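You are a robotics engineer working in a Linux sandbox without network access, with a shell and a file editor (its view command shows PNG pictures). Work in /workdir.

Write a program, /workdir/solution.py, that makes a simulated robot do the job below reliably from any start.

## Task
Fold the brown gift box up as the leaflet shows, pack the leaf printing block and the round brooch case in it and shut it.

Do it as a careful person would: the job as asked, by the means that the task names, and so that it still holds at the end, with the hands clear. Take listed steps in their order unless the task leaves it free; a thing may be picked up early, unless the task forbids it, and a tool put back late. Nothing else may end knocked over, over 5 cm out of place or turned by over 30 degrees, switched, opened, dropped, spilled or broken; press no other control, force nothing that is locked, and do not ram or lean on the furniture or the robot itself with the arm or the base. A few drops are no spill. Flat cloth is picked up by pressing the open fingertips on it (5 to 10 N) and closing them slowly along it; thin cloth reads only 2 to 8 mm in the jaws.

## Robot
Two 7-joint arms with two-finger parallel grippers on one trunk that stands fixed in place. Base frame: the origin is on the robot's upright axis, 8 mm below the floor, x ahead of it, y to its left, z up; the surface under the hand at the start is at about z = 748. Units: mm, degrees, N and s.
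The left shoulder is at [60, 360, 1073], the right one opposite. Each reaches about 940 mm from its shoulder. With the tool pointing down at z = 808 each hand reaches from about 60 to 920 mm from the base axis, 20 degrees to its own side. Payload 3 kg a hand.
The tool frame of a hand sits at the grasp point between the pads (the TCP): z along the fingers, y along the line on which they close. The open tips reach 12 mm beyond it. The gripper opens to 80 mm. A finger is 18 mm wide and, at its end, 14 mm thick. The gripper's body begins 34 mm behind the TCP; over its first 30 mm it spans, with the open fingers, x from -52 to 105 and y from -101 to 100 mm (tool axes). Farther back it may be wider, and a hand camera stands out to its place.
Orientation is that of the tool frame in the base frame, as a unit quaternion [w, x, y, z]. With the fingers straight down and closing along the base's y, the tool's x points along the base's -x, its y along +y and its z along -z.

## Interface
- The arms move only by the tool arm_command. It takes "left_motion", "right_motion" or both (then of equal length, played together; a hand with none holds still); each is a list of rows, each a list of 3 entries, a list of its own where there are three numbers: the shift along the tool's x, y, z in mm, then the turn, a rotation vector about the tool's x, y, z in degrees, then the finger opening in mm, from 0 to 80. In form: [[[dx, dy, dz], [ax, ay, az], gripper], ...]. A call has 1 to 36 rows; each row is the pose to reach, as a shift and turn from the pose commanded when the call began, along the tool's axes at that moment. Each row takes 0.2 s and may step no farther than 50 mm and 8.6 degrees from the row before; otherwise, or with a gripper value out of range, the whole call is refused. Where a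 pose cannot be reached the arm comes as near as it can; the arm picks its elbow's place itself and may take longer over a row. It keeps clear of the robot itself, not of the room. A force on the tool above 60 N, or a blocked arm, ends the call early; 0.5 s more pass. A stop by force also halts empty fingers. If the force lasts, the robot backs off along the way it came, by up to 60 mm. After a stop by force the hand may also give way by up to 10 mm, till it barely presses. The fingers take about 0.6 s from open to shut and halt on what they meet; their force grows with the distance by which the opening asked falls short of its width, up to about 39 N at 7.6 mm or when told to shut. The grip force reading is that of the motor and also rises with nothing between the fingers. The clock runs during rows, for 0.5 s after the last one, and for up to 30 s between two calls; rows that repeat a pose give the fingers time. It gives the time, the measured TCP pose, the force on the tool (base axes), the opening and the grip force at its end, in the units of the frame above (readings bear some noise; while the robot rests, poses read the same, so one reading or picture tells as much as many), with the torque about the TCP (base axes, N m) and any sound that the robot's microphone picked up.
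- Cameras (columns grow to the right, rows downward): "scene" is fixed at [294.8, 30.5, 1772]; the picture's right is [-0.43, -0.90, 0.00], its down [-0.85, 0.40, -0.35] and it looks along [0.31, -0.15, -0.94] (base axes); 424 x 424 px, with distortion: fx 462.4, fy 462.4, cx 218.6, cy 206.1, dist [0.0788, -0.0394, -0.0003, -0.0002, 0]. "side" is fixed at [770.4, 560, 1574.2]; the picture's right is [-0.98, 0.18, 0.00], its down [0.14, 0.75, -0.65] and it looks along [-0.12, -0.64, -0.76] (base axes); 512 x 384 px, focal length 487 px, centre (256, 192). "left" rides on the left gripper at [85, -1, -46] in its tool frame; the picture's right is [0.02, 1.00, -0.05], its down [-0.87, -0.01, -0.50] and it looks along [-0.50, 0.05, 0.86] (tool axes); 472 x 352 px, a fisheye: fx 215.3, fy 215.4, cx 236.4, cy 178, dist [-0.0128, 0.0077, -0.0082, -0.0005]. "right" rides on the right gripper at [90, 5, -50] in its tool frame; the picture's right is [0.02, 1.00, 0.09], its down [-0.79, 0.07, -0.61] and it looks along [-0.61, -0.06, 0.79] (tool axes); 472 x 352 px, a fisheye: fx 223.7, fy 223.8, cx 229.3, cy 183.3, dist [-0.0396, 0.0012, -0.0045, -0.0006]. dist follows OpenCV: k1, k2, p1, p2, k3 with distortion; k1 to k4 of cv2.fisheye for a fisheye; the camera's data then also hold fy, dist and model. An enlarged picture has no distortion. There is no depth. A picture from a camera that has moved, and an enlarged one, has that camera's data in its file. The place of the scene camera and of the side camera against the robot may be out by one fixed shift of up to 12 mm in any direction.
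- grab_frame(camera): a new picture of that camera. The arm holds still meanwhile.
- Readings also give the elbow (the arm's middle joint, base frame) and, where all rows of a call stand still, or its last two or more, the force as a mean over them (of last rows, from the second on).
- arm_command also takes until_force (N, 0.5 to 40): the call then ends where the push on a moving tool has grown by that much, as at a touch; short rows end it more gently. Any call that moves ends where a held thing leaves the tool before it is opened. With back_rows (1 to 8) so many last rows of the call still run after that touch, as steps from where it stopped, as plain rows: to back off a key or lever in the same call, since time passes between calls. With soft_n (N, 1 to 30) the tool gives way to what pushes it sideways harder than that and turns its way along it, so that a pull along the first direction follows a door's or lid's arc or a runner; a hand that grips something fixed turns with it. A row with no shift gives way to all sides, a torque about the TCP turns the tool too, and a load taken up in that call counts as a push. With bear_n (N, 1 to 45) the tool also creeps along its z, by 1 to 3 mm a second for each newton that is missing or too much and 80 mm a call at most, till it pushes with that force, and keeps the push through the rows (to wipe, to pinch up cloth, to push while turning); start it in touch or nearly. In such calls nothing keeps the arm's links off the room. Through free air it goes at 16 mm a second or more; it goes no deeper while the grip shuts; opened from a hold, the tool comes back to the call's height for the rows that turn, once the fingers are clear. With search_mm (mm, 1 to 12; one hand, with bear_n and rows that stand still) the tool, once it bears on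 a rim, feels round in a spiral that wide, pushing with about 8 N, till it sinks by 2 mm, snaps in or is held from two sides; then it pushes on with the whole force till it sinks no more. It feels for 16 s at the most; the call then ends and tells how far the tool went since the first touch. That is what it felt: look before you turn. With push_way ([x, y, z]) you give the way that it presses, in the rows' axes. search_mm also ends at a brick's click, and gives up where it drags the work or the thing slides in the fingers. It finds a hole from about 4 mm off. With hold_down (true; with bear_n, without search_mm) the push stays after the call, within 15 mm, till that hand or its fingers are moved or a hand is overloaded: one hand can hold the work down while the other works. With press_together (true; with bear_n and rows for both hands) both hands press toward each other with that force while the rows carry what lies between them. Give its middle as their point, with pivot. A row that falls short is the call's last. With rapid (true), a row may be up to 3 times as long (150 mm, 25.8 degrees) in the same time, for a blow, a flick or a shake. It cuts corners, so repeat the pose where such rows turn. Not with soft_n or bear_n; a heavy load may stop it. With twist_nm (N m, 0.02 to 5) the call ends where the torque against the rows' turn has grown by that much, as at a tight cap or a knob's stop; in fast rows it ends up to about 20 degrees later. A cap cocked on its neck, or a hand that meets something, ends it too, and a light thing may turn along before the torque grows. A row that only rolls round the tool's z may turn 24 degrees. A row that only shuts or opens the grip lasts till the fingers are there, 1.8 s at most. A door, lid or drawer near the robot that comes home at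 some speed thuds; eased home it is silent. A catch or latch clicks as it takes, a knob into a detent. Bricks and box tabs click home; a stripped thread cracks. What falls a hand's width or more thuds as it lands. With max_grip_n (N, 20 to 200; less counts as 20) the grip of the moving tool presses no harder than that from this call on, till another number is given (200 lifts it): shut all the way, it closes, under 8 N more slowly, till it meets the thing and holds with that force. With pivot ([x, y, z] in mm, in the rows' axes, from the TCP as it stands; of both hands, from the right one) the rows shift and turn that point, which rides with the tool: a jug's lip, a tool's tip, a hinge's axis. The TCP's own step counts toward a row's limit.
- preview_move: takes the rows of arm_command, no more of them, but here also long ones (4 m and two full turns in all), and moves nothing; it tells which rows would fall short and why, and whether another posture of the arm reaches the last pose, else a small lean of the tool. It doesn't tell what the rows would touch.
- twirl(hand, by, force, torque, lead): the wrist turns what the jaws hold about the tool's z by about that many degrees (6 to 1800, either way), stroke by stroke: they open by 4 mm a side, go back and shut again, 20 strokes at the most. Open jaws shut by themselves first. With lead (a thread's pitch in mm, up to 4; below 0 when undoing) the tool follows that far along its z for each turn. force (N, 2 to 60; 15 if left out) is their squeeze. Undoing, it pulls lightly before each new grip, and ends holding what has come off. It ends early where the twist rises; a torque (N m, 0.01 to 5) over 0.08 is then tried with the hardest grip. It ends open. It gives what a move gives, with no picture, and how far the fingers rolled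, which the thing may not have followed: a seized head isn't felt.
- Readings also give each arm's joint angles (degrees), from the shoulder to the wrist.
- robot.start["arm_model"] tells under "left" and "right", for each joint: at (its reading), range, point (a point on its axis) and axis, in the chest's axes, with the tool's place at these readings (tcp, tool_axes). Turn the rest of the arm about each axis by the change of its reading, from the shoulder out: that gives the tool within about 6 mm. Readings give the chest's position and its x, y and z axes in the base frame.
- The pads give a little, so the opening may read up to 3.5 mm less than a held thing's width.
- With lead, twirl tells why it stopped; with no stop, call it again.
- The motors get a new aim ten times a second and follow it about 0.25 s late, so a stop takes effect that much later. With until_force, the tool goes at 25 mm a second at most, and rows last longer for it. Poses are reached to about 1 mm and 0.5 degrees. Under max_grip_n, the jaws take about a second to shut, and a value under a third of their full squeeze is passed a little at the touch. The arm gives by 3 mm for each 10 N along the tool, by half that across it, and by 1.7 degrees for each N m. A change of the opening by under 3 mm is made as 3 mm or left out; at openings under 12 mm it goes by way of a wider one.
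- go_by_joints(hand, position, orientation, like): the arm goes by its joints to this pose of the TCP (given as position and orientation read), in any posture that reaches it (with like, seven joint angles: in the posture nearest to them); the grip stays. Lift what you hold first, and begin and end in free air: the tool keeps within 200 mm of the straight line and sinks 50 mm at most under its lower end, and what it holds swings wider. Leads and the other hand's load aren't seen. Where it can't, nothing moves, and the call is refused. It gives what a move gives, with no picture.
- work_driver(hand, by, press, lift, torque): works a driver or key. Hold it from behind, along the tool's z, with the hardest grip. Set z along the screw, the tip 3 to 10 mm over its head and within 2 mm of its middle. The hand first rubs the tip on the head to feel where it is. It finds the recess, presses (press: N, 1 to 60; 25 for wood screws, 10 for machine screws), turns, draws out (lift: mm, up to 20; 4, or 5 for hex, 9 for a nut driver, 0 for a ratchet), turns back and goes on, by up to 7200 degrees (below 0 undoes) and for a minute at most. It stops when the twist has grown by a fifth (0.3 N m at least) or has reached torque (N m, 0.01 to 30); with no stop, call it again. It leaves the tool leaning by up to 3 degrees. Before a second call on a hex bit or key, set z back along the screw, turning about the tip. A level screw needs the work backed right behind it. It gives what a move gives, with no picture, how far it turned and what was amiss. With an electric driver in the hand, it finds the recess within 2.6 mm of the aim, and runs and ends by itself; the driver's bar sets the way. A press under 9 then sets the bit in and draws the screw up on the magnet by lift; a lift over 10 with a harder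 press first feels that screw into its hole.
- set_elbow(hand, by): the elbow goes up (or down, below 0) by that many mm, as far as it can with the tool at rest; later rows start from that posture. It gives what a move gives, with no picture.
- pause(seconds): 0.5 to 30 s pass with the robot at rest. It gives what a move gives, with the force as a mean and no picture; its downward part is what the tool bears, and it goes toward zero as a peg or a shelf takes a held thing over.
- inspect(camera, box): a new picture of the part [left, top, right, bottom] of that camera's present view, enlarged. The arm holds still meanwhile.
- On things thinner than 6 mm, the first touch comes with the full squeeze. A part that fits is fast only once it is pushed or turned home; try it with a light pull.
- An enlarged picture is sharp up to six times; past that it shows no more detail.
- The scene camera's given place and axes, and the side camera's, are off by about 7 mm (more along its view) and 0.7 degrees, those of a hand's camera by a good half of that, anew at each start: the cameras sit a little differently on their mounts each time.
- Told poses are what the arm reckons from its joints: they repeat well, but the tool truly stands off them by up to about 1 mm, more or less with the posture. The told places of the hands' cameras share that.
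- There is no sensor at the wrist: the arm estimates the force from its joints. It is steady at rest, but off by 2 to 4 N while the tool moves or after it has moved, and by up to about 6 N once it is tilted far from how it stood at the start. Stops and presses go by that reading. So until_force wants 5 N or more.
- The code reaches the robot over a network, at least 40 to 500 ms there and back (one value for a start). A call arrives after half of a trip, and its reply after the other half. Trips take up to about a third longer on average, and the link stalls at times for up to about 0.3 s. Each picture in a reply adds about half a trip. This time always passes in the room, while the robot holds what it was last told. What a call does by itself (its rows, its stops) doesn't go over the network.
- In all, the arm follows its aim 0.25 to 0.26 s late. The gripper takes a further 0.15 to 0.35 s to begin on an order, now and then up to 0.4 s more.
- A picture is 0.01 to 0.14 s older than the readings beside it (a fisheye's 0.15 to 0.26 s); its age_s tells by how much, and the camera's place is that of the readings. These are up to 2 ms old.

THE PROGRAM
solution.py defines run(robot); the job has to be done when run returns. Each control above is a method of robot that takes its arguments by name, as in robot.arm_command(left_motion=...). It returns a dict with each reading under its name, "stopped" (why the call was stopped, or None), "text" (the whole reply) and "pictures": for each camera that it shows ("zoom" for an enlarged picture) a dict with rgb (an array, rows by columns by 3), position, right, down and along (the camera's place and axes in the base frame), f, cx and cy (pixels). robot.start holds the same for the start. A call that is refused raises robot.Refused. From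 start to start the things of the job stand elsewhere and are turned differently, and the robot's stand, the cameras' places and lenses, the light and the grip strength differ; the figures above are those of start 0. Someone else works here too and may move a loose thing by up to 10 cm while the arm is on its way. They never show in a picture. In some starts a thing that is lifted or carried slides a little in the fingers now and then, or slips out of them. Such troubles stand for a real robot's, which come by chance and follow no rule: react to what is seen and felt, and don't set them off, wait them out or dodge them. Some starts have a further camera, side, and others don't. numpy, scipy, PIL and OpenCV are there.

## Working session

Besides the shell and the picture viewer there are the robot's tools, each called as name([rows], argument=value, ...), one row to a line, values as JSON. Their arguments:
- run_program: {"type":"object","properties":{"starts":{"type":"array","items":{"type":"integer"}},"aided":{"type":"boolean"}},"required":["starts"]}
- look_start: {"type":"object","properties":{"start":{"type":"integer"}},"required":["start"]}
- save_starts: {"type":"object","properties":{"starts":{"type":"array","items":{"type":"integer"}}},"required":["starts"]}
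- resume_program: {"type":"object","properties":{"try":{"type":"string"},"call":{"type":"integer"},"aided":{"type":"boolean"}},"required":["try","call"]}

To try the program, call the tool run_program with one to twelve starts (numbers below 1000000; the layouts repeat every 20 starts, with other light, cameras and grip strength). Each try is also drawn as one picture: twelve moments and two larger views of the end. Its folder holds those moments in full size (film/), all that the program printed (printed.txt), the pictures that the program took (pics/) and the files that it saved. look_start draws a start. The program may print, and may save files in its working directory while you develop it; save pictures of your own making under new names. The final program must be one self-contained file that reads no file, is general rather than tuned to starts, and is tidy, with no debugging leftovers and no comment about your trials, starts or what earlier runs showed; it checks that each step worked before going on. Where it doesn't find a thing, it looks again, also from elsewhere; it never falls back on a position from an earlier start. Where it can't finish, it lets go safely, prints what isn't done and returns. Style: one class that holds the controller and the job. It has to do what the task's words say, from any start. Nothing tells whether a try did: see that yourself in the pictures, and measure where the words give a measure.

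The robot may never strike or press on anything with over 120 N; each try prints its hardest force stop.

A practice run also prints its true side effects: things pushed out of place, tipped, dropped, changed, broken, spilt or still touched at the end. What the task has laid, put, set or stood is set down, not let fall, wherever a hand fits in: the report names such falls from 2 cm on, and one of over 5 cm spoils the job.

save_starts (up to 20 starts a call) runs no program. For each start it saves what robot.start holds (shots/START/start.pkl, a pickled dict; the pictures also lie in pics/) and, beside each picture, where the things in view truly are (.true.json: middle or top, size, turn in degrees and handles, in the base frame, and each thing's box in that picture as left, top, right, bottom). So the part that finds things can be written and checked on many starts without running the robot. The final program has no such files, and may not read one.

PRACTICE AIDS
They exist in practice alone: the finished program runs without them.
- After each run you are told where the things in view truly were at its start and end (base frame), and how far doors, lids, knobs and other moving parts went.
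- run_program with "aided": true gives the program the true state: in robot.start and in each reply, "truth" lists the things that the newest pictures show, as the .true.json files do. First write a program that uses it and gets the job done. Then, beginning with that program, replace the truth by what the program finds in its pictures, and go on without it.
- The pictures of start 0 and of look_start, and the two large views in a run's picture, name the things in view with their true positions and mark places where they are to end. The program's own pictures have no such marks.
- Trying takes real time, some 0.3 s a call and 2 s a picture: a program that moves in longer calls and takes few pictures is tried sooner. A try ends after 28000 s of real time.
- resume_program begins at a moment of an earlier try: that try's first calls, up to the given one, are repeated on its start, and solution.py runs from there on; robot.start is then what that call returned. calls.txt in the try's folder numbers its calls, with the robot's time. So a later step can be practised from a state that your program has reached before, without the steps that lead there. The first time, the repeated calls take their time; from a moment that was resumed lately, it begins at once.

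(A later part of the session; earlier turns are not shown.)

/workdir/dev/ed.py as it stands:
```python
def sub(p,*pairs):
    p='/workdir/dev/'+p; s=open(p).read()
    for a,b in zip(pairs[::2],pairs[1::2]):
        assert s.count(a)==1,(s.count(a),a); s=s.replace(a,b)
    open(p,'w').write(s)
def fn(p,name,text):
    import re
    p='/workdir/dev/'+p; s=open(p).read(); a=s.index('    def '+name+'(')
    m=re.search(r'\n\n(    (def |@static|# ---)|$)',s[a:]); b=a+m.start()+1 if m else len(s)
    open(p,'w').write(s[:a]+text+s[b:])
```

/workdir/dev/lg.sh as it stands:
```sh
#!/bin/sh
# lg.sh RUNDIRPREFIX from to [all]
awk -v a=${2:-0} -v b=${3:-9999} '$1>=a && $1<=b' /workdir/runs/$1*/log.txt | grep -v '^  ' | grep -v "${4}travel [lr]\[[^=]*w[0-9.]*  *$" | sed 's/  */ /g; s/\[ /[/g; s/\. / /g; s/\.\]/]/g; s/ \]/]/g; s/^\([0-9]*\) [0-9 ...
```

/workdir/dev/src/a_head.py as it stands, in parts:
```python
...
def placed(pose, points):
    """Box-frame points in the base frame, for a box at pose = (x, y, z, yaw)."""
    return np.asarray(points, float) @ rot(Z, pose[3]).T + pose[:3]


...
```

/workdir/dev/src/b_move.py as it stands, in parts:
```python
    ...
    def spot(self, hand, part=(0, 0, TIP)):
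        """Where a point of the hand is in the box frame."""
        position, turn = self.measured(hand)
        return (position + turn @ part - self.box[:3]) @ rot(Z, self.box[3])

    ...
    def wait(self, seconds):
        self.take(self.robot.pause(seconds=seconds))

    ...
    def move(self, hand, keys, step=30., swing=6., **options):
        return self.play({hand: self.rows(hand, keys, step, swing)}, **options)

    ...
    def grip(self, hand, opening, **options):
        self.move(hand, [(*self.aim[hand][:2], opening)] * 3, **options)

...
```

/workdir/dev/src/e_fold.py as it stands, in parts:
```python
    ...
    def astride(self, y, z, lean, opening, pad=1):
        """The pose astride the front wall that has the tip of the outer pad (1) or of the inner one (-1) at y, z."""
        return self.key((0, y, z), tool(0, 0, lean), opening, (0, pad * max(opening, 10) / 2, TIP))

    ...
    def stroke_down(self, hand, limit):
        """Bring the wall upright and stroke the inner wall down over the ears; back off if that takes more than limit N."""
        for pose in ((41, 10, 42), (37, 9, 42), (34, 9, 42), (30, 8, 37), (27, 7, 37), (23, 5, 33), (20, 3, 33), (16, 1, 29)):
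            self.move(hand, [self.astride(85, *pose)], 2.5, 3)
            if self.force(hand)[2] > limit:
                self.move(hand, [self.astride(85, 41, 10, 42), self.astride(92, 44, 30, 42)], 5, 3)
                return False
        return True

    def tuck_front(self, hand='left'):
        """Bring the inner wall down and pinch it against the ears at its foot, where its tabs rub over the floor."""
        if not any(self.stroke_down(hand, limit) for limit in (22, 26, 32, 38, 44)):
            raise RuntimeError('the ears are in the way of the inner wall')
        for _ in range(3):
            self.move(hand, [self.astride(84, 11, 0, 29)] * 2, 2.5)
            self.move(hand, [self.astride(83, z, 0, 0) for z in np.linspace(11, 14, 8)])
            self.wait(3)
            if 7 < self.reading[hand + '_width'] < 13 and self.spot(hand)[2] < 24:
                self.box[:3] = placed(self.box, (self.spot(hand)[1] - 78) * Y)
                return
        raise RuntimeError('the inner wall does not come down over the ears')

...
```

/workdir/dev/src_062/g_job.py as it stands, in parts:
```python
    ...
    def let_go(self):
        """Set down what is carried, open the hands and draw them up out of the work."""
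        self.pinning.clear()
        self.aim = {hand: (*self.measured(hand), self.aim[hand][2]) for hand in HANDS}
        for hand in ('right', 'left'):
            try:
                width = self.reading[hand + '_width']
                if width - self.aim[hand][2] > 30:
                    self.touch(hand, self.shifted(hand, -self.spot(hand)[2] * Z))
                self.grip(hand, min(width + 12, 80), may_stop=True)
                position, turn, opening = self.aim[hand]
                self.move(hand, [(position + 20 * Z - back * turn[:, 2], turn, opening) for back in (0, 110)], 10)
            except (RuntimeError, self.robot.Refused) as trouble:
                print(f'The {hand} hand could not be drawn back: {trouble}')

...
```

resume_program(try="068_start1002", call=203, aided=true)

```text
start 1002: the program ran to its end; ended at 577 s after 22 calls; force stops 0; side effects: gift box back is still touched; picture: runs/071_start1002/film.png
truly, at the start (base frame, mm): brown gift box middle [464.0, -36.0, 741.0], turned -168.0 degrees; leaf printing block middle [513.0, 226.0, 760.0], turned 87.0 degrees; brown gift box inside top [464.0, -37.0, 743.0], turned -168.0 degrees; round brooch case middle [414.0, 262.0, 761.0], turned 90.0 degrees; brown gift box left side middle [563.0, -15.0, 741.0], turned to -0.0 degrees (shut 90.0, open 0.0); brown gift box back wall middle [485.0, -140.0, 741.0], turned to -0.0 degrees (shut 90.0, open 0.0); brown gift box right side middle [365.0, -56.0, 741.0], turned to -0.0 degrees (shut 90.0, open 0.0); brown gift box front wall middle [442.0, 68.0, 741.0], turned to -0.0 degrees (shut 90.0, open 0.0); brown gift box left back ear middle [584.0, -119.0, 741.0], turned to 0.0 degrees (shut 90.0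, open 0.0); goods board middle [455.0, 244.0, 746.0], turned -98.0 degrees; brown gift box left front ear middle [541.0, 90.0, 741.0], turned to -0.0 degrees (shut 90.0, open 0.0); brown gift box wall top middle [436.0, 96.0, 741.0], turned to -0.0 degrees (shut 90.0, open 0.0); brown gift box right back ear middle [386.0, -160.0, 741.0], turned to 0.0 degrees (shut 90.0, open 0.0); brown gift box right front ear middle [343.0, 49.0, 741.0], turned to -0.0 degrees (shut 90.0, open 0.0); brown gift box inner wall middle [431.0, 122.0, 741.0], turned to 0.0 degrees (shut 90.0, open 0.0); gift box leaflet middle [762.0, -48.0, 872.0], turned -79.0 degrees
truly, at the end (base frame, mm): brown gift box middle [448.0, -84.0, 741.0], turned 178.0 degrees; leaf printing block middle [513.0, 226.0, 760.0], turned 87.0 degrees; brown gift box inside top [448.0, -85.0, 743.0], turned 178.0 degrees; round brooch case middle [414.0, 262.0, 761.0], turned 90.0 degrees; brown gift box inner wall middle [450.0, -9.0, 766.0], turned to 86.5 degrees (shut 90.0, open 0.0); brown gift box front wall middle [451.0, -2.0, 766.0], turned to 89.4 degrees (shut 90.0, open 0.0); brown gift box back wall middle [444.0, -190.0, 741.0], turned to -0.0 degrees (shut 90.0, open 0.0); brown gift box wall top middle [450.0, -5.0, 790.0], turned to 92.6 degrees (shut 90.0, open 0.0); brown gift box right front ear middle [403.0, -4.0, 766.0], turned to 89.6 degrees (shut 90.0, open 0.0); brown gift box left front ear middle [498.0, -7.0, 766.0], turned to 89.6 degrees (shut 90.0, open 0.0); brown gift box left back ear middle [494.0, -166.0, 766.0], turned to 85.6 degrees (shut 90.0, open 0.0); brown gift box right back ear middle [396.0, -163.0, 766.0], turned to 84.7 degrees (shut 90.0, open 0.0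); brown gift box lid middle [440.0, -291.0, 742.0], turned to 0.4 degrees (shut 90.0, open 0.0); brown gift box right side middle [371.0, -81.0, 766.0], turned to 89.7 degrees (shut 90.0, open 0.0); brown gift box left side middle [524.0, -87.0, 766.0], turned to 89.7 degrees (shut 90.0, open 0.0); brown gift box left lid wing middle [531.0, -297.0, 742.0], turned to 0.2 degrees (shut 90.0, open 0.0)
truly, parts that move: brown gift box left side turns from 90 (shut) to 0 (open) degrees: -0 at the start, -0 to 146.1 on the way, 89.7 at the end; brown gift box back wall turns from 90 (shut) to 0 (open) degrees: -0 at the start, -0.6 to 0.5 on the way, -0 at the end; brown gift box right side turns from 90 (shut) to 0 (open) degrees: -0 at the start, -0 to 146.1 on the way, 89.7 at the end; brown gift box front wall turns from 90 (shut) to 0 (open) degrees: -0 at the start, -0.1 to 90.6 on the way, 89.4 at the end; brown gift box left back ear turns from 90 (shut) to 0 (open) degrees: 0 at the start, -22.8 to 150.7 on the way, 85.6 at the end; brown gift box left front ear turns from 90 (shut) to 0 (open) degrees: -0 at the start, -22.5 to 145.8 on the way, 89.6 at the end; brown gift box wall top turns from 90 (shut) to 0 (open) degrees: -0 at the start, -3 to 93.8 on the way, 92.6 at the end; brown gift box right back ear turns from 90 (shut) to 0 (open) degrees: 0 at the start, -23 to 147.3 on the way, 84.7 at the end
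```

```bash
cd /workdir && C=150 dev/lg.sh 071
```

```text
204 wait Ls=86 Rs=87 Lfe=90 Rfe=90 Lbe=86 Rbe=85 fw=90 wt=18 iw=124 err[0.9 0 -0.4 -0.4]
205 l[-0.7 81.5 17.6] F[0 6 6] w9 Ls=88 wt=57 iw=122 err[1.8 -1.1 -0.4 -0.7]
206 wait l[-0.7 81.5 17.5] F[1 6 6] w9 wt=58
207 lock_front l[0.9 80.5 17.4] F[-10 17 46] w9 Rs=88 wt=60 iw=120 err[0.6 -0.6 -0.4 -0.2]
208 lock_front l[-0.6 79 10.3] F[1 -2 2] w14.3 wt=55 iw=118
209 lock_front l[-0.1 80.6 9] F[-3 -1 12] w14 wt=64 iw=113
210 lock_front l[-0.1 81.1 8.6] F[-6 2 23] w14.6 wt=69 iw=108
211 lock_front l[0.1 81.2 8.6] F[-5 1 30] w14.8 
212 lock_front l[0.3 81.3 8.6] F[-8 4 37] w14.8 
213 lock_front l[0.7 81.1 8.5] F[-9 5 42] w14.8 
214 wait l[0.8 81.3 8.5] F[-9 5 42] w14.6 
215 lock_front l[0.2 80.3 8.8] F[1 -2 1] w10.6 wt=67 iw=111
216 lock_front l[-0.3 80.9 8.9] F[-9 14 33] w9 wt=64 iw=116
217 lock_front l[-0.3 80.1 9.7] F[2 1 -0] w10.6 wt=61
218 lock_front l[-0.3 80.5 8.8] F[-1 3 11] w10.6 wt=68 iw=111
219 lock_front l[-0.3 81.2 7.3] F[-4 5 22] w10.4 heard: click, click Ls=89 Rs=89 wt=81 iw=100
220 lock_front l[-0.2 81.6 6.5] F[-6 4 27] w10.4 wt=90 iw=91
221 lock_front l[0 81.7 6.4] F[-8 6 34] w10.9 wt=91 iw=89
222 lock_front l[0 81.7 6.2] F[-12 11 48] w11.5 wt=94 iw=87
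223 wait l[0.1 81.7 6.2] F[-11 11 48] w11.5 
224 lock_front l[0 80.4 7.7] F[2 0 -1] w10.4 fw=90 wt=93 tilt1
225 lock_front l[-0.3 78.1 7.2] F[1 -1 -1] w30.5 tilt0
```

```bash
cd /workdir; cat dev/ed.py; for d in runs/052*; do echo $d; a=$(grep 'STEP lock_front\|STEP tuck' $d/log.txt | head -1| cut -d' ' -f1); C=150 dev/lg.sh ${d#runs/} | tail -22; done | head -60
```

```text
def sub(p,*pairs):
    p='/workdir/dev/'+p; s=open(p).read()
    for a,b in zip(pairs[::2],pairs[1::2]):
        assert s.count(a)==1,(s.count(a),a); s=s.replace(a,b)
    open(p,'w').write(s)
def fn(p,name,text):
    import re
    p='/workdir/dev/'+p; s=open(p).read(); a=s.index('    def '+name+'(')
    m=re.search(r'\n\n(    (def |@static|# ---)|$)',s[a:]); b=a+m.start()+1 if m else len(s)
    open(p,'w').write(s[:a]+text+s[b:])
runs/052_start24
171 hold r[0.2 -105.7 5.2] F[-2 -1 28] w79.9 
172 hold r[0.1 -105.7 5.2] F[-3 -1 34] w79.9 
175 FIT [470 -171 -2] 1.00 err[-1.2 -1.3 0 -0.7]
177 lift_edge l[0 204.7 1.3] F[-4 2 7] w0 
177 LAG 3.2 
178 lift_edge l[1.1 173.9 43.5] F[-3 9 6] w0 wt=24 iw=36
179 lift_edge l[0.1 199.4 44.7] F[-2 0 -1] w0 wt=8 iw=14
182 FIT [471 -171 -3] 1.00 22 err[-1.1 -1.2 -0.1 -0.8]
184 pinch_end l[0.2 120.2 51.3] F[0 1 -1] w60.2 fw=6 wt=13 iw=20 bw=7 err[-0.8 -0.2 -0.1 -0.8] tilt7
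185 pinch_end l[0.4 145.7 31.6] F[-2 1 -2] w30.2 fw=3 wt=10 iw=17 bw=4 tilt4
186 grip l[-0.3 141.4 32.3] F[0 -12 -1] w2.9 fw=5 wt=20 iw=38 tilt3
187 fold_front l[0.4 83.3 87.3] F[-3 2 -2] w2.9 Ls=86 Lfe=89 Rfe=89 fw=81 wt=3 iw=0 bw=6 tilt6
188 wait l[0.6 82.9 86.9] F[-1 3 -1] w2.9 
189 fold_front l[0 115.9 76.7] F[-3 -2 -1] w2.9 Lfe=87 Rfe=88 fw=46 wt=11 iw=17
190 grip l[0.5 116.2 77.2] F[-2 0 -2] w41.9 wt=10 iw=12 bw=0 err[-0.9 -1.2 -0.1 -0.9] tilt0
191 fold_front l[0.2 185.9 60.2] F[-1 1 -0] w41.9 
192 fold_front l[0.6 63.3 46] F[-3 2 2] w42 Lfe=94 Rfe=94 fw=91 wt=69 iw=30
193 fold_front l[0.6 71 25.3] F[0 0 -0] w24.4 WEAK3 row 12 (left hand): HELD Ls=90 Rs=90 Lfe=92 Rfe=92 wt=98 iw=52
194 fold_front l[0.5 70.5 22.6] F[-2 -4 2] w27.4 Lfe=91 Rfe=91
195 fold_front l[0.4 73.3 21] F[0 -1 6] w20.9 Lfe=90 Rfe=90 fw=89 wt=97 iw=62
196 fold_front l[0.4 73.6 21] F[-2 -4 7] w20.2 wt=94 iw=66
196 Traceback (most recent call last):
runs/052_start26
183 hold r[0.2 -106.5 5.4] F[-10 1 23] w79.9 
184 hold r[0.2 -106.5 5.3] F[-14 2 33] w79.9 
187 FIT [609 -176 16] 1.00 err[-1 -2.2 -0.6 -0.1]
189 lift_edge l[0.4 204.3 0.7] F[-1 2 3] w0 
189 LAG 2.6 
190 lift_edge l[0.9 172.8 41.1] F[3 6 0] w0 wt=16 iw=48
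191 lift_edge l[-0.2 199.8 43.9] F[0 1 -1] w0 wt=6 iw=21
194 FIT [610 -175 16] 1.00 25 err[-1 -2 -0.6 -0]
196 pinch_end l[0.1 121.2 51.5] F[0 6 -0] w60.5 fw=10 wt=16 iw=43
197 pinch_end l[0.1 146.1 31.5] F[0 1 -0] w30.4 fw=3 wt=7 iw=24 bw=4 tilt4
198 grip l[-0.3 141.6 32.5] F[1 -9 -1] w2.9 fw=5 wt=13 iw=44
199 fold_front l[0.1 83.1 87] F[-1 5 -0] w2.9 Ls=87 Lfe=89 Rfe=89 fw=82 wt=1 iw=1 bw=7 tilt7
200 wait l[0.3 81.7 86.8] F[1 5 -1] w2.9 fw=83 iw=-0
201 fold_front l[0.5 116.1 77] F[2 -1 -1] w2.9 Lfe=87 Rfe=87 fw=46 wt=7 iw=20
202 grip l[0.6 116.2 76.7] F[1 0 -0] w41.8 fw=47 wt=6 iw=15 bw=0 tilt0
203 fold_front l[0.2 185 60.3] F[0 2 1] w41.8 
204 fold_front l[0.6 63.8 45.9] F[0 4 3] w41.9 Lfe=92 Rfe=92 fw=91 wt=59 iw=41
205 fold_front l[1.7 71.1 27.3] F[1 3 -1] w25 WEAK4 row 12 (left hand): HELD Ls=89 Rs=89 wt=88 iw=60
206 fold_front l[1.1 71.2 24.2] F[1 5 5] w24.7 wt=91
207 fold_front l[0.1 73.9 21.9] F[1 2 7] w20.3 Lfe=90 Rfe=90 wt=94 iw=64
208 fold_front l[0.1 74.6 22.4] F[1 -2 8] w18.7 fw=89 wt=92 iw=69
208 Traceback (most recent call last):
runs/052_start27
163 hold r[0.1 -106.1 5.5] F[-7 -1 25] w79.5 
164 hold r[0.1 -106 5.4] F[-10 -1 37] w79.5 
167 FIT [534 -229 4] 1.00 err[-0.6 -1.3 -1.1 0.2]
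169 lift_edge l[-0.6 204.4 0.2] F[0 -1 6] w0 
169 LAG 2.1 
170 lift_edge l[0 174 43.3] F[-3 7 6] w0 wt=30 iw=29
171 lift_edge l[-0.2 199.9 43.8] F[-1 -2 2] w0 wt=12 iw=10
174 FIT [534 -228 4] 0.99 22 err[-0.7 -0.7 -1.1 0.2]
176 pinch_end l[0.6 122.1 52] F[-1 1 2] w60.3 fw=8 wt=31 iw=27
177 pinch_end l[-0.7 146.2 31.9] F[1 -2 1] w30.3 fw=4 wt=27 iw=17
178 grip l[-1 144.9 32.8] F[0 -5 1] w2.7 fw=6 wt=35 iw=26
179 fold_front l[-0.8 83.6 86.7] F[-3 3 2] w2.7 Rs=87 Lfe=89 Rfe=89 fw=84 wt=7 iw=-3 bw=2 tilt2
180 wait l[-0.6 83.4 86.9] F[-3 3 1] w2.7 
```

```bash
cd /workdir/dev && python3 - <<'E'
exec(open('ed.py').read())
fn('src/e_fold.py','tuck_front','''    def pinch_wall(self, hand, start, end):
        """Pinch the walls against the ears while the fingertips go from one height to another; tells whether they close up."""
        opening = min(self.reading[hand + '_width'] + 10, 30)
        self.move(hand, [self.astride(84, z, 0, opening) for z in [self.spot(hand)[2]] * 3 + [start] * 2], 2.5)
        self.move(hand, [self.astride(83, z, 0, 0) for z in np.linspace(start, end, 8)])
        self.wait(3)
        return 7 < self.reading[hand + '_width'] < 13 and self.spot(hand)[2] < 24

    def tuck_front(self, hand='left'):
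        """Bring the inner wall down and pinch it: first where it cannot slip off the fingertip, then at its foot."""
        if not any(self.stroke_down(hand, limit) for limit in (22, 26, 32, 38, 44)):
            raise RuntimeError('the ears are in the way of the inner wall')
        self.pinch_wall(hand, 21, 17)
        if not any(self.pinch_wall(hand, z, z + 3) for z in (11, 10, 9)):
            raise RuntimeError('the inner wall does not come down over the ears')
        self.box[:3] = placed(self.box, (self.spot(hand)[1] - 78) * Y)
''')
sub('src/e_fold.py',", (23, 5, 33), (20, 3, 33), (16, 1, 29)):",", (23, 5, 33), (20, 3, 33)):")
sub('src/g_job.py',"""                width = self.reading[hand + '_width']
                if width - self.aim[hand][2] > 30:""","""                if self.reading[hand + '_width'] - self.aim[hand][2] > 30:""","self.grip(hand, min(width + 12, 80), may_stop=True)","self.grip(hand, 80, may_stop=True)")
E
cd .. && awk 'length>130{print FILENAME": "FNR": "length}' dev/src/*.py; dev/mk.sh
```

```text
dev/src/a_head.py: 164: 133
dev/src/c_see.py: 39: 133
dev/src/c_see.py: 158: 131
dev/src/e_fold.py: 51: 140
dev/src/e_fold.py: 245: 133
dev/src/e_fold.py: 269: 131
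dev/src/e_fold.py: 323: 135
```

run_program(starts=[1002,117,120,121,122,123,125,126,127,129,130,131], aided=true)

```text
start 1002: the program ran to its end; ended at 1169 s after 462 calls; force stops 0; side effects: none; picture: runs/072_start1002/film.png
truly, at the start (base frame, mm): brown gift box middle [464.0, -36.0, 741.0], turned -168.0 degrees; leaf printing block middle [513.0, 226.0, 760.0], turned 87.0 degrees; brown gift box inside top [464.0, -37.0, 743.0], turned -168.0 degrees; round brooch case middle [414.0, 262.0, 761.0], turned 90.0 degrees; brown gift box left side middle [563.0, -15.0, 741.0], turned to -0.0 degrees (shut 90.0, open 0.0); brown gift box back wall middle [485.0, -140.0, 741.0], turned to -0.0 degrees (shut 90.0, open 0.0); brown gift box right side middle [365.0, -56.0, 741.0], turned to -0.0 degrees (shut 90.0, open 0.0); brown gift box front wall middle [442.0, 68.0, 741.0], turned to -0.0 degrees (shut 90.0, open 0.0); brown gift box left back ear middle [584.0, -119.0, 741.0], turned to 0.0 degrees (shut 90.0, open 0.0); goods board middle [455.0, 244.0, 746.0], turned -98.0 degrees; brown gift box left front ear middle [541.0, 90.0, 741.0], turned to -0.0 degrees (shut 90.0, open 0.0); brown gift box wall top middle [436.0, 96.0, 741.0], turned to -0.0 degrees (shut 90.0, open 0.0); brown gift box right back ear middle [386.0, -160.0, 741.0], turned to 0.0 degrees (shut 90.0, open 0.0); brown gift box right front ear middle [343.0, 49.0, 741.0], turned to -0.0 degrees (shut 90.0, open 0.0); brown gift box inner wall middle [431.0, 122.0, 741.0], turned to 0.0 degrees (shut 90.0, open 0.0); gift box leaflet middle [762.0, -48.0, 872.0], turned -79.0 degrees
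truly, at the end (base frame, mm): brown gift box middle [484.0, -7.0, 741.0], turned -178.0 degrees; leaf printing block middle [486.0, 8.0, 751.0], turned -179.0 degrees; brown gift box inside top [484.0, -9.0, 743.0], turned -178.0 degrees; round brooch case middle [470.0, -50.0, 751.0], turned 79.0 degrees; goods board middle [455.0, 244.0, 746.0], turned -98.0 degrees; brown gift box wall top middle [481.0, 72.0, 790.0], turned to 89.6 degrees (shut 90.0, open 0.0); brown gift box left front ear middle [529.0, 73.0, 766.0], turned to 89.6 degrees (shut 90.0, open 0.0); brown gift box left back ear middle [536.0, -83.0, 766.0], turned to 89.4 degrees (shut 90.0, open 0.0); brown gift box back wall middle [487.0, -89.0, 766.0], turned to 87.4 degrees (shut 90.0, open 0.0); brown gift box front wall middle [481.0, 75.0, 766.0], turned to 89.4 degrees (shut 90.0, open 0.0); brown gift box lid flap middle [482.0, 63.0, 771.0], turned to 87.1 degrees (shut 90.0, open 0.0); brown gift box inner wall middle [481.0, 68.0, 766.0], turned to 89.5 degrees (shut 90.0, open 0.0); gift box leaflet middle [762.0, -48.0, 872.0], turned -79.0 degrees; brown gift box right back ear middle [438.0, -87.0, 766.0], turned to 89.4 degrees (shut 90.0, open 0.0); brown gift box right front ear middle [434.0, 70.0, 766.0], turned to 89.6 degrees (shut 90.0, open 0.0); brown gift box lid middle [484.0, -14.0, 790.0], turned to 92.5 degrees (shut 90.0, open 0.0)
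truly, parts that move: brown gift box left side turns from 90 (shut) to 0 (open) degrees: -0 at the start, -0 to 146.6 on the way, 89.6 at the end; brown gift box back wall turns from 90 (shut) to 0 (open) degrees: -0 at the start, -0.3 to 90.5 on the way, 87.4 at the end; brown gift box right side turns from 90 (shut) to 0 (open) degrees: -0 at the start, -0 to 146.6 on the way, 89.6 at the end; brown gift box front wall turns from 90 (shut) to 0 (open) degrees: -0 at the start, -0.3 to 90.6 on the way, 89.4 at the end; brown gift box left back ear turns from 90 (shut) to 0 (open) degrees: 0 at the start, -24.2 to 150.3 on the way, 89.4 at the end; brown gift box left front ear turns from 90 (shut) to 0 (open) degrees: -0 at the start, -23.8 to 146.4 on the way, 89.6 at the end; brown gift box wall top turns from 90 (shut) to 0 (open) degrees: -0 at the start, -0.3 to 93.7 on the way, 89.6 at the end; brown gift box right back ear turns from 90 (shut) to 0 (open) degrees: 0 at the start, -24.5 to 147.7 on the way, 89.4 at the end
The box is folded, packed and shut.

start 117: the program ran to its end; ended at 1188 s after 450 calls; force stops 0; side effects: none; picture: runs/072_start117/film.png
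truly, at the start (base frame, mm): brown gift box middle [448.0, -99.0, 750.0], turned -145.0 degrees; leaf printing block middle [433.0, 239.0, 770.0], turned 104.0 degrees; brown gift box inside top [449.0, -101.0, 751.0], turned -145.0 degrees; round brooch case middle [467.0, 132.0, 769.0], turned 147.0 degrees; brown gift box left lid wing middle [643.0, -220.0, 750.0], turned to 0.0 degrees (shut 90.0, open 0.0); brown gift box lid middle [567.0, -269.0, 750.0], turned to 0.0 degrees (shut 90.0, open 0.0); brown gift box left back ear middle [592.0, -128.0, 750.0], turned to 0.0 degrees (shut 90.0, open 0.0); brown gift box lid flap middle [622.0, -348.0, 750.0], turned to 0.0 degrees (shut 90.0, open 0.0); brown gift box back wall middle [509.0, -186.0, 750.0], turned to -0.0 degrees (shut 90.0, open 0.0); gift box leaflet middle [797.0, 9.0, 881.0], turned -64.0 degrees; brown gift box right lid wing middle [494.0, -324.0, 750.0], turned to 0.0 degrees (shut 90.0, open 0.0); brown gift box left side middle [531.0, -41.0, 750.0], turned to -0.0 degrees (shut 90.0, open 0.0); brown gift box right back ear middle [426.0, -244.0, 750.0], turned to 0.0 degrees (shut 90.0, open 0.0); goods board middle [435.0, 192.0, 755.0], turned 21.0 degrees; brown gift box right side middle [365.0, -157.0, 750.0], turned to -0.0 degrees (shut 90.0, open 0.0); brown gift box left front ear middle [470.0, 47.0, 750.0], turned to -0.0 degrees (shut 90.0, open 0.0)
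truly, at the end (base frame, mm): brown gift box middle [525.0, -92.0, 750.0], turned -178.0 degrees; leaf printing block middle [529.0, -75.0, 760.0], turned -179.0 degrees; brown gift box inside top [525.0, -93.0, 751.0], turned -178.0 degrees; round brooch case middle [512.0, -137.0, 760.0], turned 137.0 degrees; goods board middle [435.0, 192.0, 755.0], turned 21.0 degrees; brown gift box wall top middle [522.0, -13.0, 799.0], turned to 92.7 degrees (shut 90.0, open 0.0); brown gift box left front ear middle [570.0, -12.0, 775.0], turned to 89.6 degrees (shut 90.0, open 0.0); brown gift box front wall middle [522.0, -10.0, 774.0], turned to 89.4 degrees (shut 90.0, open 0.0); brown gift box lid flap middle [523.0, -21.0, 780.0], turned to 87.4 degrees (shut 90.0, open 0.0); brown gift box left back ear middle [576.0, -169.0, 774.0], turned to 89.4 degrees (shut 90.0, open 0.0); brown gift box inner wall middle [522.0, -17.0, 774.0], turned to 86.5 degrees (shut 90.0, open 0.0); brown gift box back wall middle [527.0, -174.0, 774.0], turned to 87.4 degrees (shut 90.0, open 0.0); brown gift box right front ear middle [475.0, -15.0, 775.0], turned to 89.6 degrees (shut 90.0, open 0.0); brown gift box right back ear middle [478.0, -172.0, 774.0], turned to 89.4 degrees (shut 90.0, open 0.0); gift box leaflet middle [797.0, 9.0, 881.0], turned -64.0 degrees; brown gift box lid middle [525.0, -99.0, 799.0], turned to 92.1 degrees (shut 90.0, open 0.0)
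truly, parts that move: brown gift box left lid wing turns from 90 (shut) to 0 (open) degrees: 0 at the start, 0 to 153.2 on the way, 91.6 at the end; brown gift box lid turns from 90 (shut) to 0 (open) degrees: 0 at the start, 0 to 92.1 on the way, 92.1 at the end; brown gift box left back ear turns from 90 (shut) to 0 (open) degrees: 0 at the start, -16.8 to 152.5 on the way, 89.4 at the end; brown gift box lid flap turns from 90 (shut) to 0 (open) degrees: 0 at the start, -2.6 to 112.5 on the way, 87.4 at the end; brown gift box back wall turns from 90 (shut) to 0 (open) degrees: -0 at the start, -0.7 to 90.5 on the way, 87.4 at the end; brown gift box right lid wing turns from 90 (shut) to 0 (open) degrees: 0 at the start, 0 to 151.9 on the way, 90.8 at the end; brown gift box left side turns from 90 (shut) to 0 (open) degrees: -0 at the start, -0 to 144.4 on the way, 89.6 at the end; brown gift box right back ear turns from 90 (shut) to 0 (open) degrees: 0 at the start, -18.2 to 149.9 on the way, 89.4 at the end
The box is folded, packed and shut.

start 120: the program ran to its end; ended at 1276 s after 444 calls; force stops 0; side effects: none; picture: runs/072_start120/film.png
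truly, at the start (base frame, mm): brown gift box middle [540.0, -99.0, 749.0], turned 165.0 degrees; leaf printing block middle [658.0, 158.0, 769.0], turned -32.0 degrees; brown gift box inside top [540.0, -100.0, 751.0], turned 165.0 degrees; round brooch case middle [561.0, 231.0, 768.0], turned 146.0 degrees; brown gift box back wall middle [512.0, -201.0, 749.0], turned to -0.0 degrees (shut 90.0, open 0.0); brown gift box left side middle [638.0, -126.0, 749.0], turned to -0.0 degrees (shut 90.0, open 0.0); brown gift box left back ear middle [609.0, -228.0, 749.0], turned to 0.0 degrees (shut 90.0, open 0.0); brown gift box right side middle [443.0, -72.0, 749.0], turned to -0.0 degrees (shut 90.0, open 0.0); brown gift box right back ear middle [415.0, -174.0, 749.0], turned to 0.0 degrees (shut 90.0, open 0.0); brown gift box front wall middle [568.0, 4.0, 749.0], turned to -0.0 degrees (shut 90.0, open 0.0); brown gift box lid middle [485.0, -298.0, 749.0], turned to 0.0 degrees (shut 90.0, open 0.0); brown gift box left front ear middle [666.0, -22.0, 749.0], turned to -0.0 degrees (shut 90.0, open 0.0); brown gift box left lid wing middle [572.0, -326.0, 749.0], turned to 0.0 degrees (shut 90.0, open 0.0); brown gift box wall top middle [576.0, 31.0, 749.0], turned to -0.0 degrees (shut 90.0, open 0.0); goods board middle [618.0, 183.0, 754.0], turned -122.0 degrees; brown gift box right lid wing middle [396.0, -277.0, 749.0], turned to 0.0 degrees (shut 90.0, open 0.0)
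truly, at the end (base frame, mm): brown gift box middle [543.0, -92.0, 749.0], turned -177.0 degrees; leaf printing block middle [545.0, -74.0, 760.0], turned 3.0 degrees; brown gift box inside top [543.0, -93.0, 751.0], turned -177.0 degrees; round brooch case middle [531.0, -134.0, 759.0], turned 136.0 degrees; goods board middle [618.0, 183.0, 754.0], turned -122.0 degrees; brown gift box wall top middle [540.0, -13.0, 798.0], turned to 90.9 degrees (shut 90.0, open 0.0); brown gift box left front ear middle [587.0, -11.0, 774.0], turned to 89.6 degrees (shut 90.0, open 0.0); brown gift box front wall middle [539.0, -10.0, 774.0], turned to 89.4 degrees (shut 90.0, open 0.0); brown gift box back wall middle [547.0, -174.0, 774.0], turned to 87.4 degrees (shut 90.0, open 0.0); brown gift box left back ear middle [596.0, -168.0, 774.0], turned to 89.4 degrees (shut 90.0, open 0.0); brown gift box lid flap middle [540.0, -22.0, 780.0], turned to 87.4 degrees (shut 90.0, open 0.0); brown gift box inner wall middle [540.0, -17.0, 774.0], turned to 88.3 degrees (shut 90.0, open 0.0); brown gift box right front ear middle [492.0, -16.0, 774.0], turned to 89.6 degrees (shut 90.0, open 0.0); brown gift box right back ear middle [498.0, -173.0, 774.0], turned to 89.4 degrees (shut 90.0, open 0.0); brown gift box lid middle [544.0, -99.0, 799.0], turned to 92.1 degrees (shut 90.0, open 0.0); brown gift box left lid wing middle [615.0, -92.0, 780.0], turned to 90.2 degrees (shut 90.0, open 0.0)
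truly, parts that move: brown gift box back wall turns from 90 (shut) to 0 (open) degrees: -0 at the start, -0.3 to 90.5 on the way, 87.4 at the end; brown gift box left side turns from 90 (shut) to 0 (open) degrees: -0 at the start, -0 to 146 on the way, 89.4 at the end; brown gift box left back ear turns from 90 (shut) to 0 (open) degrees: 0 at the start, -23 to 150.4 on the way, 89.4 at the end; brown gift box right side turns from 90 (shut) to 0 (open) degrees: -0 at the start, -0 to 146.6 on the way, 89.4 at the end; brown gift box right back ear turns from 90 (shut) to 0 (open) degrees: 0 at the start, -24.9 to 149.9 on the way, 89.4 at the end; brown gift box front wall turns from 90 (shut) to 0 (open) degrees: -0 at the start, -0.7 to 90.6 on the way, 89.4 at the end; brown gift box lid turns from 90 (shut) to 0 (open) degrees: 0 at the start, -0.7 to 92.2 on the way, 92.1 at the end; brown gift box left front ear turns from 90 (shut) to 0 (open) degrees: -0 at the start, -22.6 to 151.2 on the way, 89.6 at the end
The box is folded, packed and shut.

start 121: the program ran to its end; ended at 1205 s after 456 calls; force stops 0; side effects: none; picture: runs/072_start121/film.png
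truly, at the start (base frame, mm): brown gift box middle [411.0, -136.0, 740.0], turned -167.0 degrees; leaf printing block middle [510.0, 138.0, 760.0], turned -120.0 degrees; brown gift box inside top [411.0, -137.0, 741.0], turned -167.0 degrees; round brooch case middle [453.0, 234.0, 759.0], turned -54.0 degrees; gift box leaflet middle [806.0, -202.0, 871.0], turned -67.0 degrees; brown gift box left lid wing middle [545.0, -321.0, 740.0], turned to 0.0 degrees (shut 90.0, open 0.0); goods board middle [495.0, 176.0, 745.0], turned -155.0 degrees; brown gift box left back ear middle [532.0, -217.0, 740.0], turned to 0.0 degrees (shut 90.0, open 0.0); brown gift box lid middle [456.0, -338.0, 740.0], turned to 0.0 degrees (shut 90.0, open 0.0); brown gift box back wall middle [434.0, -239.0, 740.0], turned to -0.0 degrees (shut 90.0, open 0.0); brown gift box lid flap middle [477.0, -432.0, 740.0], turned to 0.0 degrees (shut 90.0, open 0.0); brown gift box left side middle [510.0, -114.0, 740.0], turned to -0.0 degrees (shut 90.0, open 0.0); brown gift box left front ear middle [486.0, -9.0, 740.0], turned to -0.0 degrees (shut 90.0, open 0.0); brown gift box right lid wing middle [368.0, -361.0, 740.0], turned to 0.0 degrees (shut 90.0, open 0.0); brown gift box right back ear middle [335.0, -261.0, 740.0], turned to 0.0 degrees (shut 90.0, open 0.0); brown gift box inner wall middle [376.0, 22.0, 740.0], turned to 0.0 degrees (shut 90.0, open 0.0)
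truly, at the end (base frame, mm): brown gift box middle [500.0, -122.0, 740.0], turned -174.0 degrees; leaf printing block middle [502.0, -105.0, 750.0], turned 6.0 degrees; brown gift box inside top [500.0, -124.0, 741.0], turned -174.0 degrees; round brooch case middle [490.0, -169.0, 749.0], turned -60.0 degrees; goods board middle [496.0, 176.0, 745.0], turned -155.0 degrees; brown gift box wall top middle [492.0, -44.0, 789.0], turned to 90.1 degrees (shut 90.0, open 0.0); brown gift box left front ear middle [539.0, -39.0, 765.0], turned to 89.6 degrees (shut 90.0, open 0.0); brown gift box front wall middle [492.0, -41.0, 764.0], turned to 89.4 degrees (shut 90.0, open 0.0); brown gift box lid flap middle [493.0, -52.0, 770.0], turned to 87.3 degrees (shut 90.0, open 0.0); brown gift box inner wall middle [492.0, -48.0, 765.0], turned to 89.1 degrees (shut 90.0, open 0.0); brown gift box left back ear middle [557.0, -195.0, 765.0], turned to 89.4 degrees (shut 90.0, open 0.0); brown gift box back wall middle [508.0, -205.0, 764.0], turned to 87.4 degrees (shut 90.0, open 0.0); brown gift box right front ear middle [445.0, -49.0, 765.0], turned to 89.6 degrees (shut 90.0, open 0.0); brown gift box right back ear middle [459.0, -205.0, 765.0], turned to 89.4 degrees (shut 90.0, open 0.0); gift box leaflet middle [806.0, -202.0, 871.0], turned -67.0 degrees; brown gift box lid middle [501.0, -129.0, 789.0], turned to 92.3 degrees (shut 90.0, open 0.0)
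truly, parts that move: brown gift box left lid wing turns from 90 (shut) to 0 (open) degrees: 0 at the start, 0 to 153 on the way, 91.2 at the end; brown gift box left back ear turns from 90 (shut) to 0 (open) degrees: 0 at the start, -26.1 to 151.3 on the way, 89.4 at the end; brown gift box lid turns from 90 (shut) to 0 (open) degrees: 0 at the start, -0.9 to 92.3 on the way, 92.3 at the end; brown gift box back wall turns from 90 (shut) to 0 (open) degrees: -0 at the start, -0.4 to 90.5 on the way, 87.4 at the end; brown gift box lid flap turns from 90 (shut) to 0 (open) degrees: 0 at the start, -1.9 to 112.5 on the way, 87.3 at the end; brown gift box left side turns from 90 (shut) to 0 (open) degrees: -0 at the start, -0 to 147.1 on the way, 89.5 at the end; brown gift box left front ear turns from 90 (shut) to 0 (open) degrees: -0 at the start, -25.7 to 148.5 on the way, 89.6 at the end; brown gift box right lid wing turns from 90 (shut) to 0 (open) degrees: 0 at the start, 0 to 152.7 on the way, 91.1 at the end
The box is folded, packed and shut.

start 122: the program ran to its end; ended at 1084 s after 433 calls; force stops 1, the hardest at 69 N; side effects: none; picture: runs/072_start122/film.png
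truly, at the start (base frame, mm): brown gift box middle [464.0, -36.0, 741.0], turned -168.0 degrees; leaf printing block middle [513.0, 226.0, 760.0], turned 87.0 degrees; brown gift box inside top [464.0, -37.0, 743.0], turned -168.0 degrees; round brooch case middle [414.0, 262.0, 761.0], turned 90.0 degrees; goods board middle [455.0, 244.0, 746.0], turned -98.0 degrees; brown gift box back wall middle [485.0, -140.0, 741.0], turned to -0.0 degrees (shut 90.0, open 0.0); brown gift box left side middle [563.0, -15.0, 741.0], turned to -0.0 degrees (shut 90.0, open 0.0); brown gift box left back ear middle [584.0, -119.0, 741.0], turned to 0.0 degrees (shut 90.0, open 0.0); brown gift box right side middle [365.0, -56.0, 741.0], turned to -0.0 degrees (shut 90.0, open 0.0); brown gift box right back ear middle [386.0, -160.0, 741.0], turned to 0.0 degrees (shut 90.0, open 0.0); brown gift box front wall middle [442.0, 68.0, 741.0], turned to -0.0 degrees (shut 90.0, open 0.0); brown gift box left front ear middle [541.0, 90.0, 741.0], turned to -0.0 degrees (shut 90.0, open 0.0); brown gift box wall top middle [436.0, 96.0, 741.0], turned to -0.0 degrees (shut 90.0, open 0.0); brown gift box lid middle [506.0, -239.0, 741.0], turned to 0.0 degrees (shut 90.0, open 0.0); brown gift box right front ear middle [343.0, 49.0, 741.0], turned to -0.0 degrees (shut 90.0, open 0.0); gift box leaflet middle [762.0, -48.0, 872.0], turned -79.0 degrees
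truly, at the end (base frame, mm): brown gift box middle [486.0, -11.0, 741.0], turned -179.0 degrees; leaf printing block middle [489.0, 5.0, 751.0], turned -179.0 degrees; brown gift box inside top [486.0, -13.0, 743.0], turned -179.0 degrees; round brooch case middle [474.0, -54.0, 751.0], turned 79.0 degrees; goods board middle [455.0, 244.0, 746.0], turned -98.0 degrees; brown gift box wall top middle [485.0, 67.0, 790.0], turned to 91.6 degrees (shut 90.0, open 0.0); brown gift box left front ear middle [532.0, 68.0, 766.0], turned to 89.6 degrees (shut 90.0, open 0.0); brown gift box left back ear middle [536.0, -89.0, 766.0], turned to 89.4 degrees (shut 90.0, open 0.0); brown gift box front wall middle [485.0, 70.0, 766.0], turned to 89.4 degrees (shut 90.0, open 0.0); brown gift box back wall middle [487.0, -94.0, 766.0], turned to 87.4 degrees (shut 90.0, open 0.0); brown gift box lid flap middle [485.0, 59.0, 770.0], turned to 86.9 degrees (shut 90.0, open 0.0); brown gift box inner wall middle [485.0, 63.0, 766.0], turned to 87.6 degrees (shut 90.0, open 0.0); gift box leaflet middle [762.0, -48.0, 872.0], turned -79.0 degrees; brown gift box right front ear middle [438.0, 66.0, 766.0], turned to 89.6 degrees (shut 90.0, open 0.0); brown gift box right back ear middle [438.0, -91.0, 766.0], turned to 89.4 degrees (shut 90.0, open 0.0); brown gift box lid middle [486.0, -19.0, 790.0], turned to 92.7 degrees (shut 90.0, open 0.0)
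truly, parts that move: brown gift box back wall turns from 90 (shut) to 0 (open) degrees: -0 at the start, -0.6 to 90.5 on the way, 87.4 at the end; brown gift box left side turns from 90 (shut) to 0 (open) degrees: -0 at the start, -0 to 145.8 on the way, 89.6 at the end; brown gift box left back ear turns from 90 (shut) to 0 (open) degrees: 0 at the start, -21.9 to 150.7 on the way, 89.4 at the end; brown gift box right side turns from 90 (shut) to 0 (open) degrees: -0 at the start, -0 to 145.8 on the way, 89.6 at the end; brown gift box right back ear turns from 90 (shut) to 0 (open) degrees: 0 at the start, -22 to 148 on the way, 89.4 at the end; brown gift box front wall turns from 90 (shut) to 0 (open) degrees: -0 at the start, -0.7 to 90.8 on the way, 89.4 at the end; brown gift box left front ear turns from 90 (shut) to 0 (open) degrees: -0 at the start, -21.6 to 146.9 on the way, 89.6 at the end; brown gift box wall top turns from 90 (shut) to 0 (open) degrees: -0 at the start, -0.3 to 97.7 on the way, 91.6 at the end
The box is folded, packed and shut.

start 123: the program ran to its end; ended at 51 s after 38 calls; force stops 0; side effects: none; picture: runs/072_start123/film.png
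truly, at the start (base frame, mm): brown gift box middle [390.0, -199.0, 732.0], turned -176.0 degrees; leaf printing block middle [575.0, 52.0, 752.0], turned 155.0 degrees; brown gift box inside top [390.0, -201.0, 734.0], turned -176.0 degrees; round brooch case middle [536.0, 140.0, 752.0], turned 42.0 degrees; goods board middle [582.0, 100.0, 737.0], turned -154.0 degrees; brown gift box left lid wing middle [497.0, -402.0, 732.0], turned to 0.0 degrees (shut 90.0, open 0.0); brown gift box left back ear middle [499.0, -297.0, 732.0], turned to 0.0 degrees (shut 90.0, open 0.0); gift box leaflet middle [809.0, -214.0, 863.0], turned -92.0 degrees; brown gift box lid middle [406.0, -406.0, 732.0], turned to 0.0 degrees (shut 90.0, open 0.0); brown gift box left front ear middle [483.0, -84.0, 732.0], turned to -0.0 degrees (shut 90.0, open 0.0); brown gift box back wall middle [398.0, -305.0, 732.0], turned to -0.0 degrees (shut 90.0, open 0.0); brown gift box left side middle [491.0, -191.0, 732.0], turned to -0.0 degrees (shut 90.0, open 0.0); brown gift box lid flap middle [413.0, -502.0, 732.0], turned to 0.0 degrees (shut 90.0, open 0.0); brown gift box inner wall middle [378.0, -38.0, 732.0], turned to 0.0 degrees (shut 90.0, open 0.0); brown gift box wall top middle [380.0, -65.0, 732.0], turned to -0.0 degrees (shut 90.0, open 0.0); brown gift box right lid wing middle [316.0, -416.0, 732.0], turned to 0.0 degrees (shut 90.0, open 0.0)
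truly, at the end (base frame, mm): brown gift box middle [390.0, -199.0, 732.0], turned -176.0 degrees; leaf printing block middle [575.0, 52.0, 752.0], turned 155.0 degrees; brown gift box inside top [390.0, -201.0, 734.0], turned -176.0 degrees; round brooch case middle [536.0, 140.0, 752.0], turned 42.0 degrees
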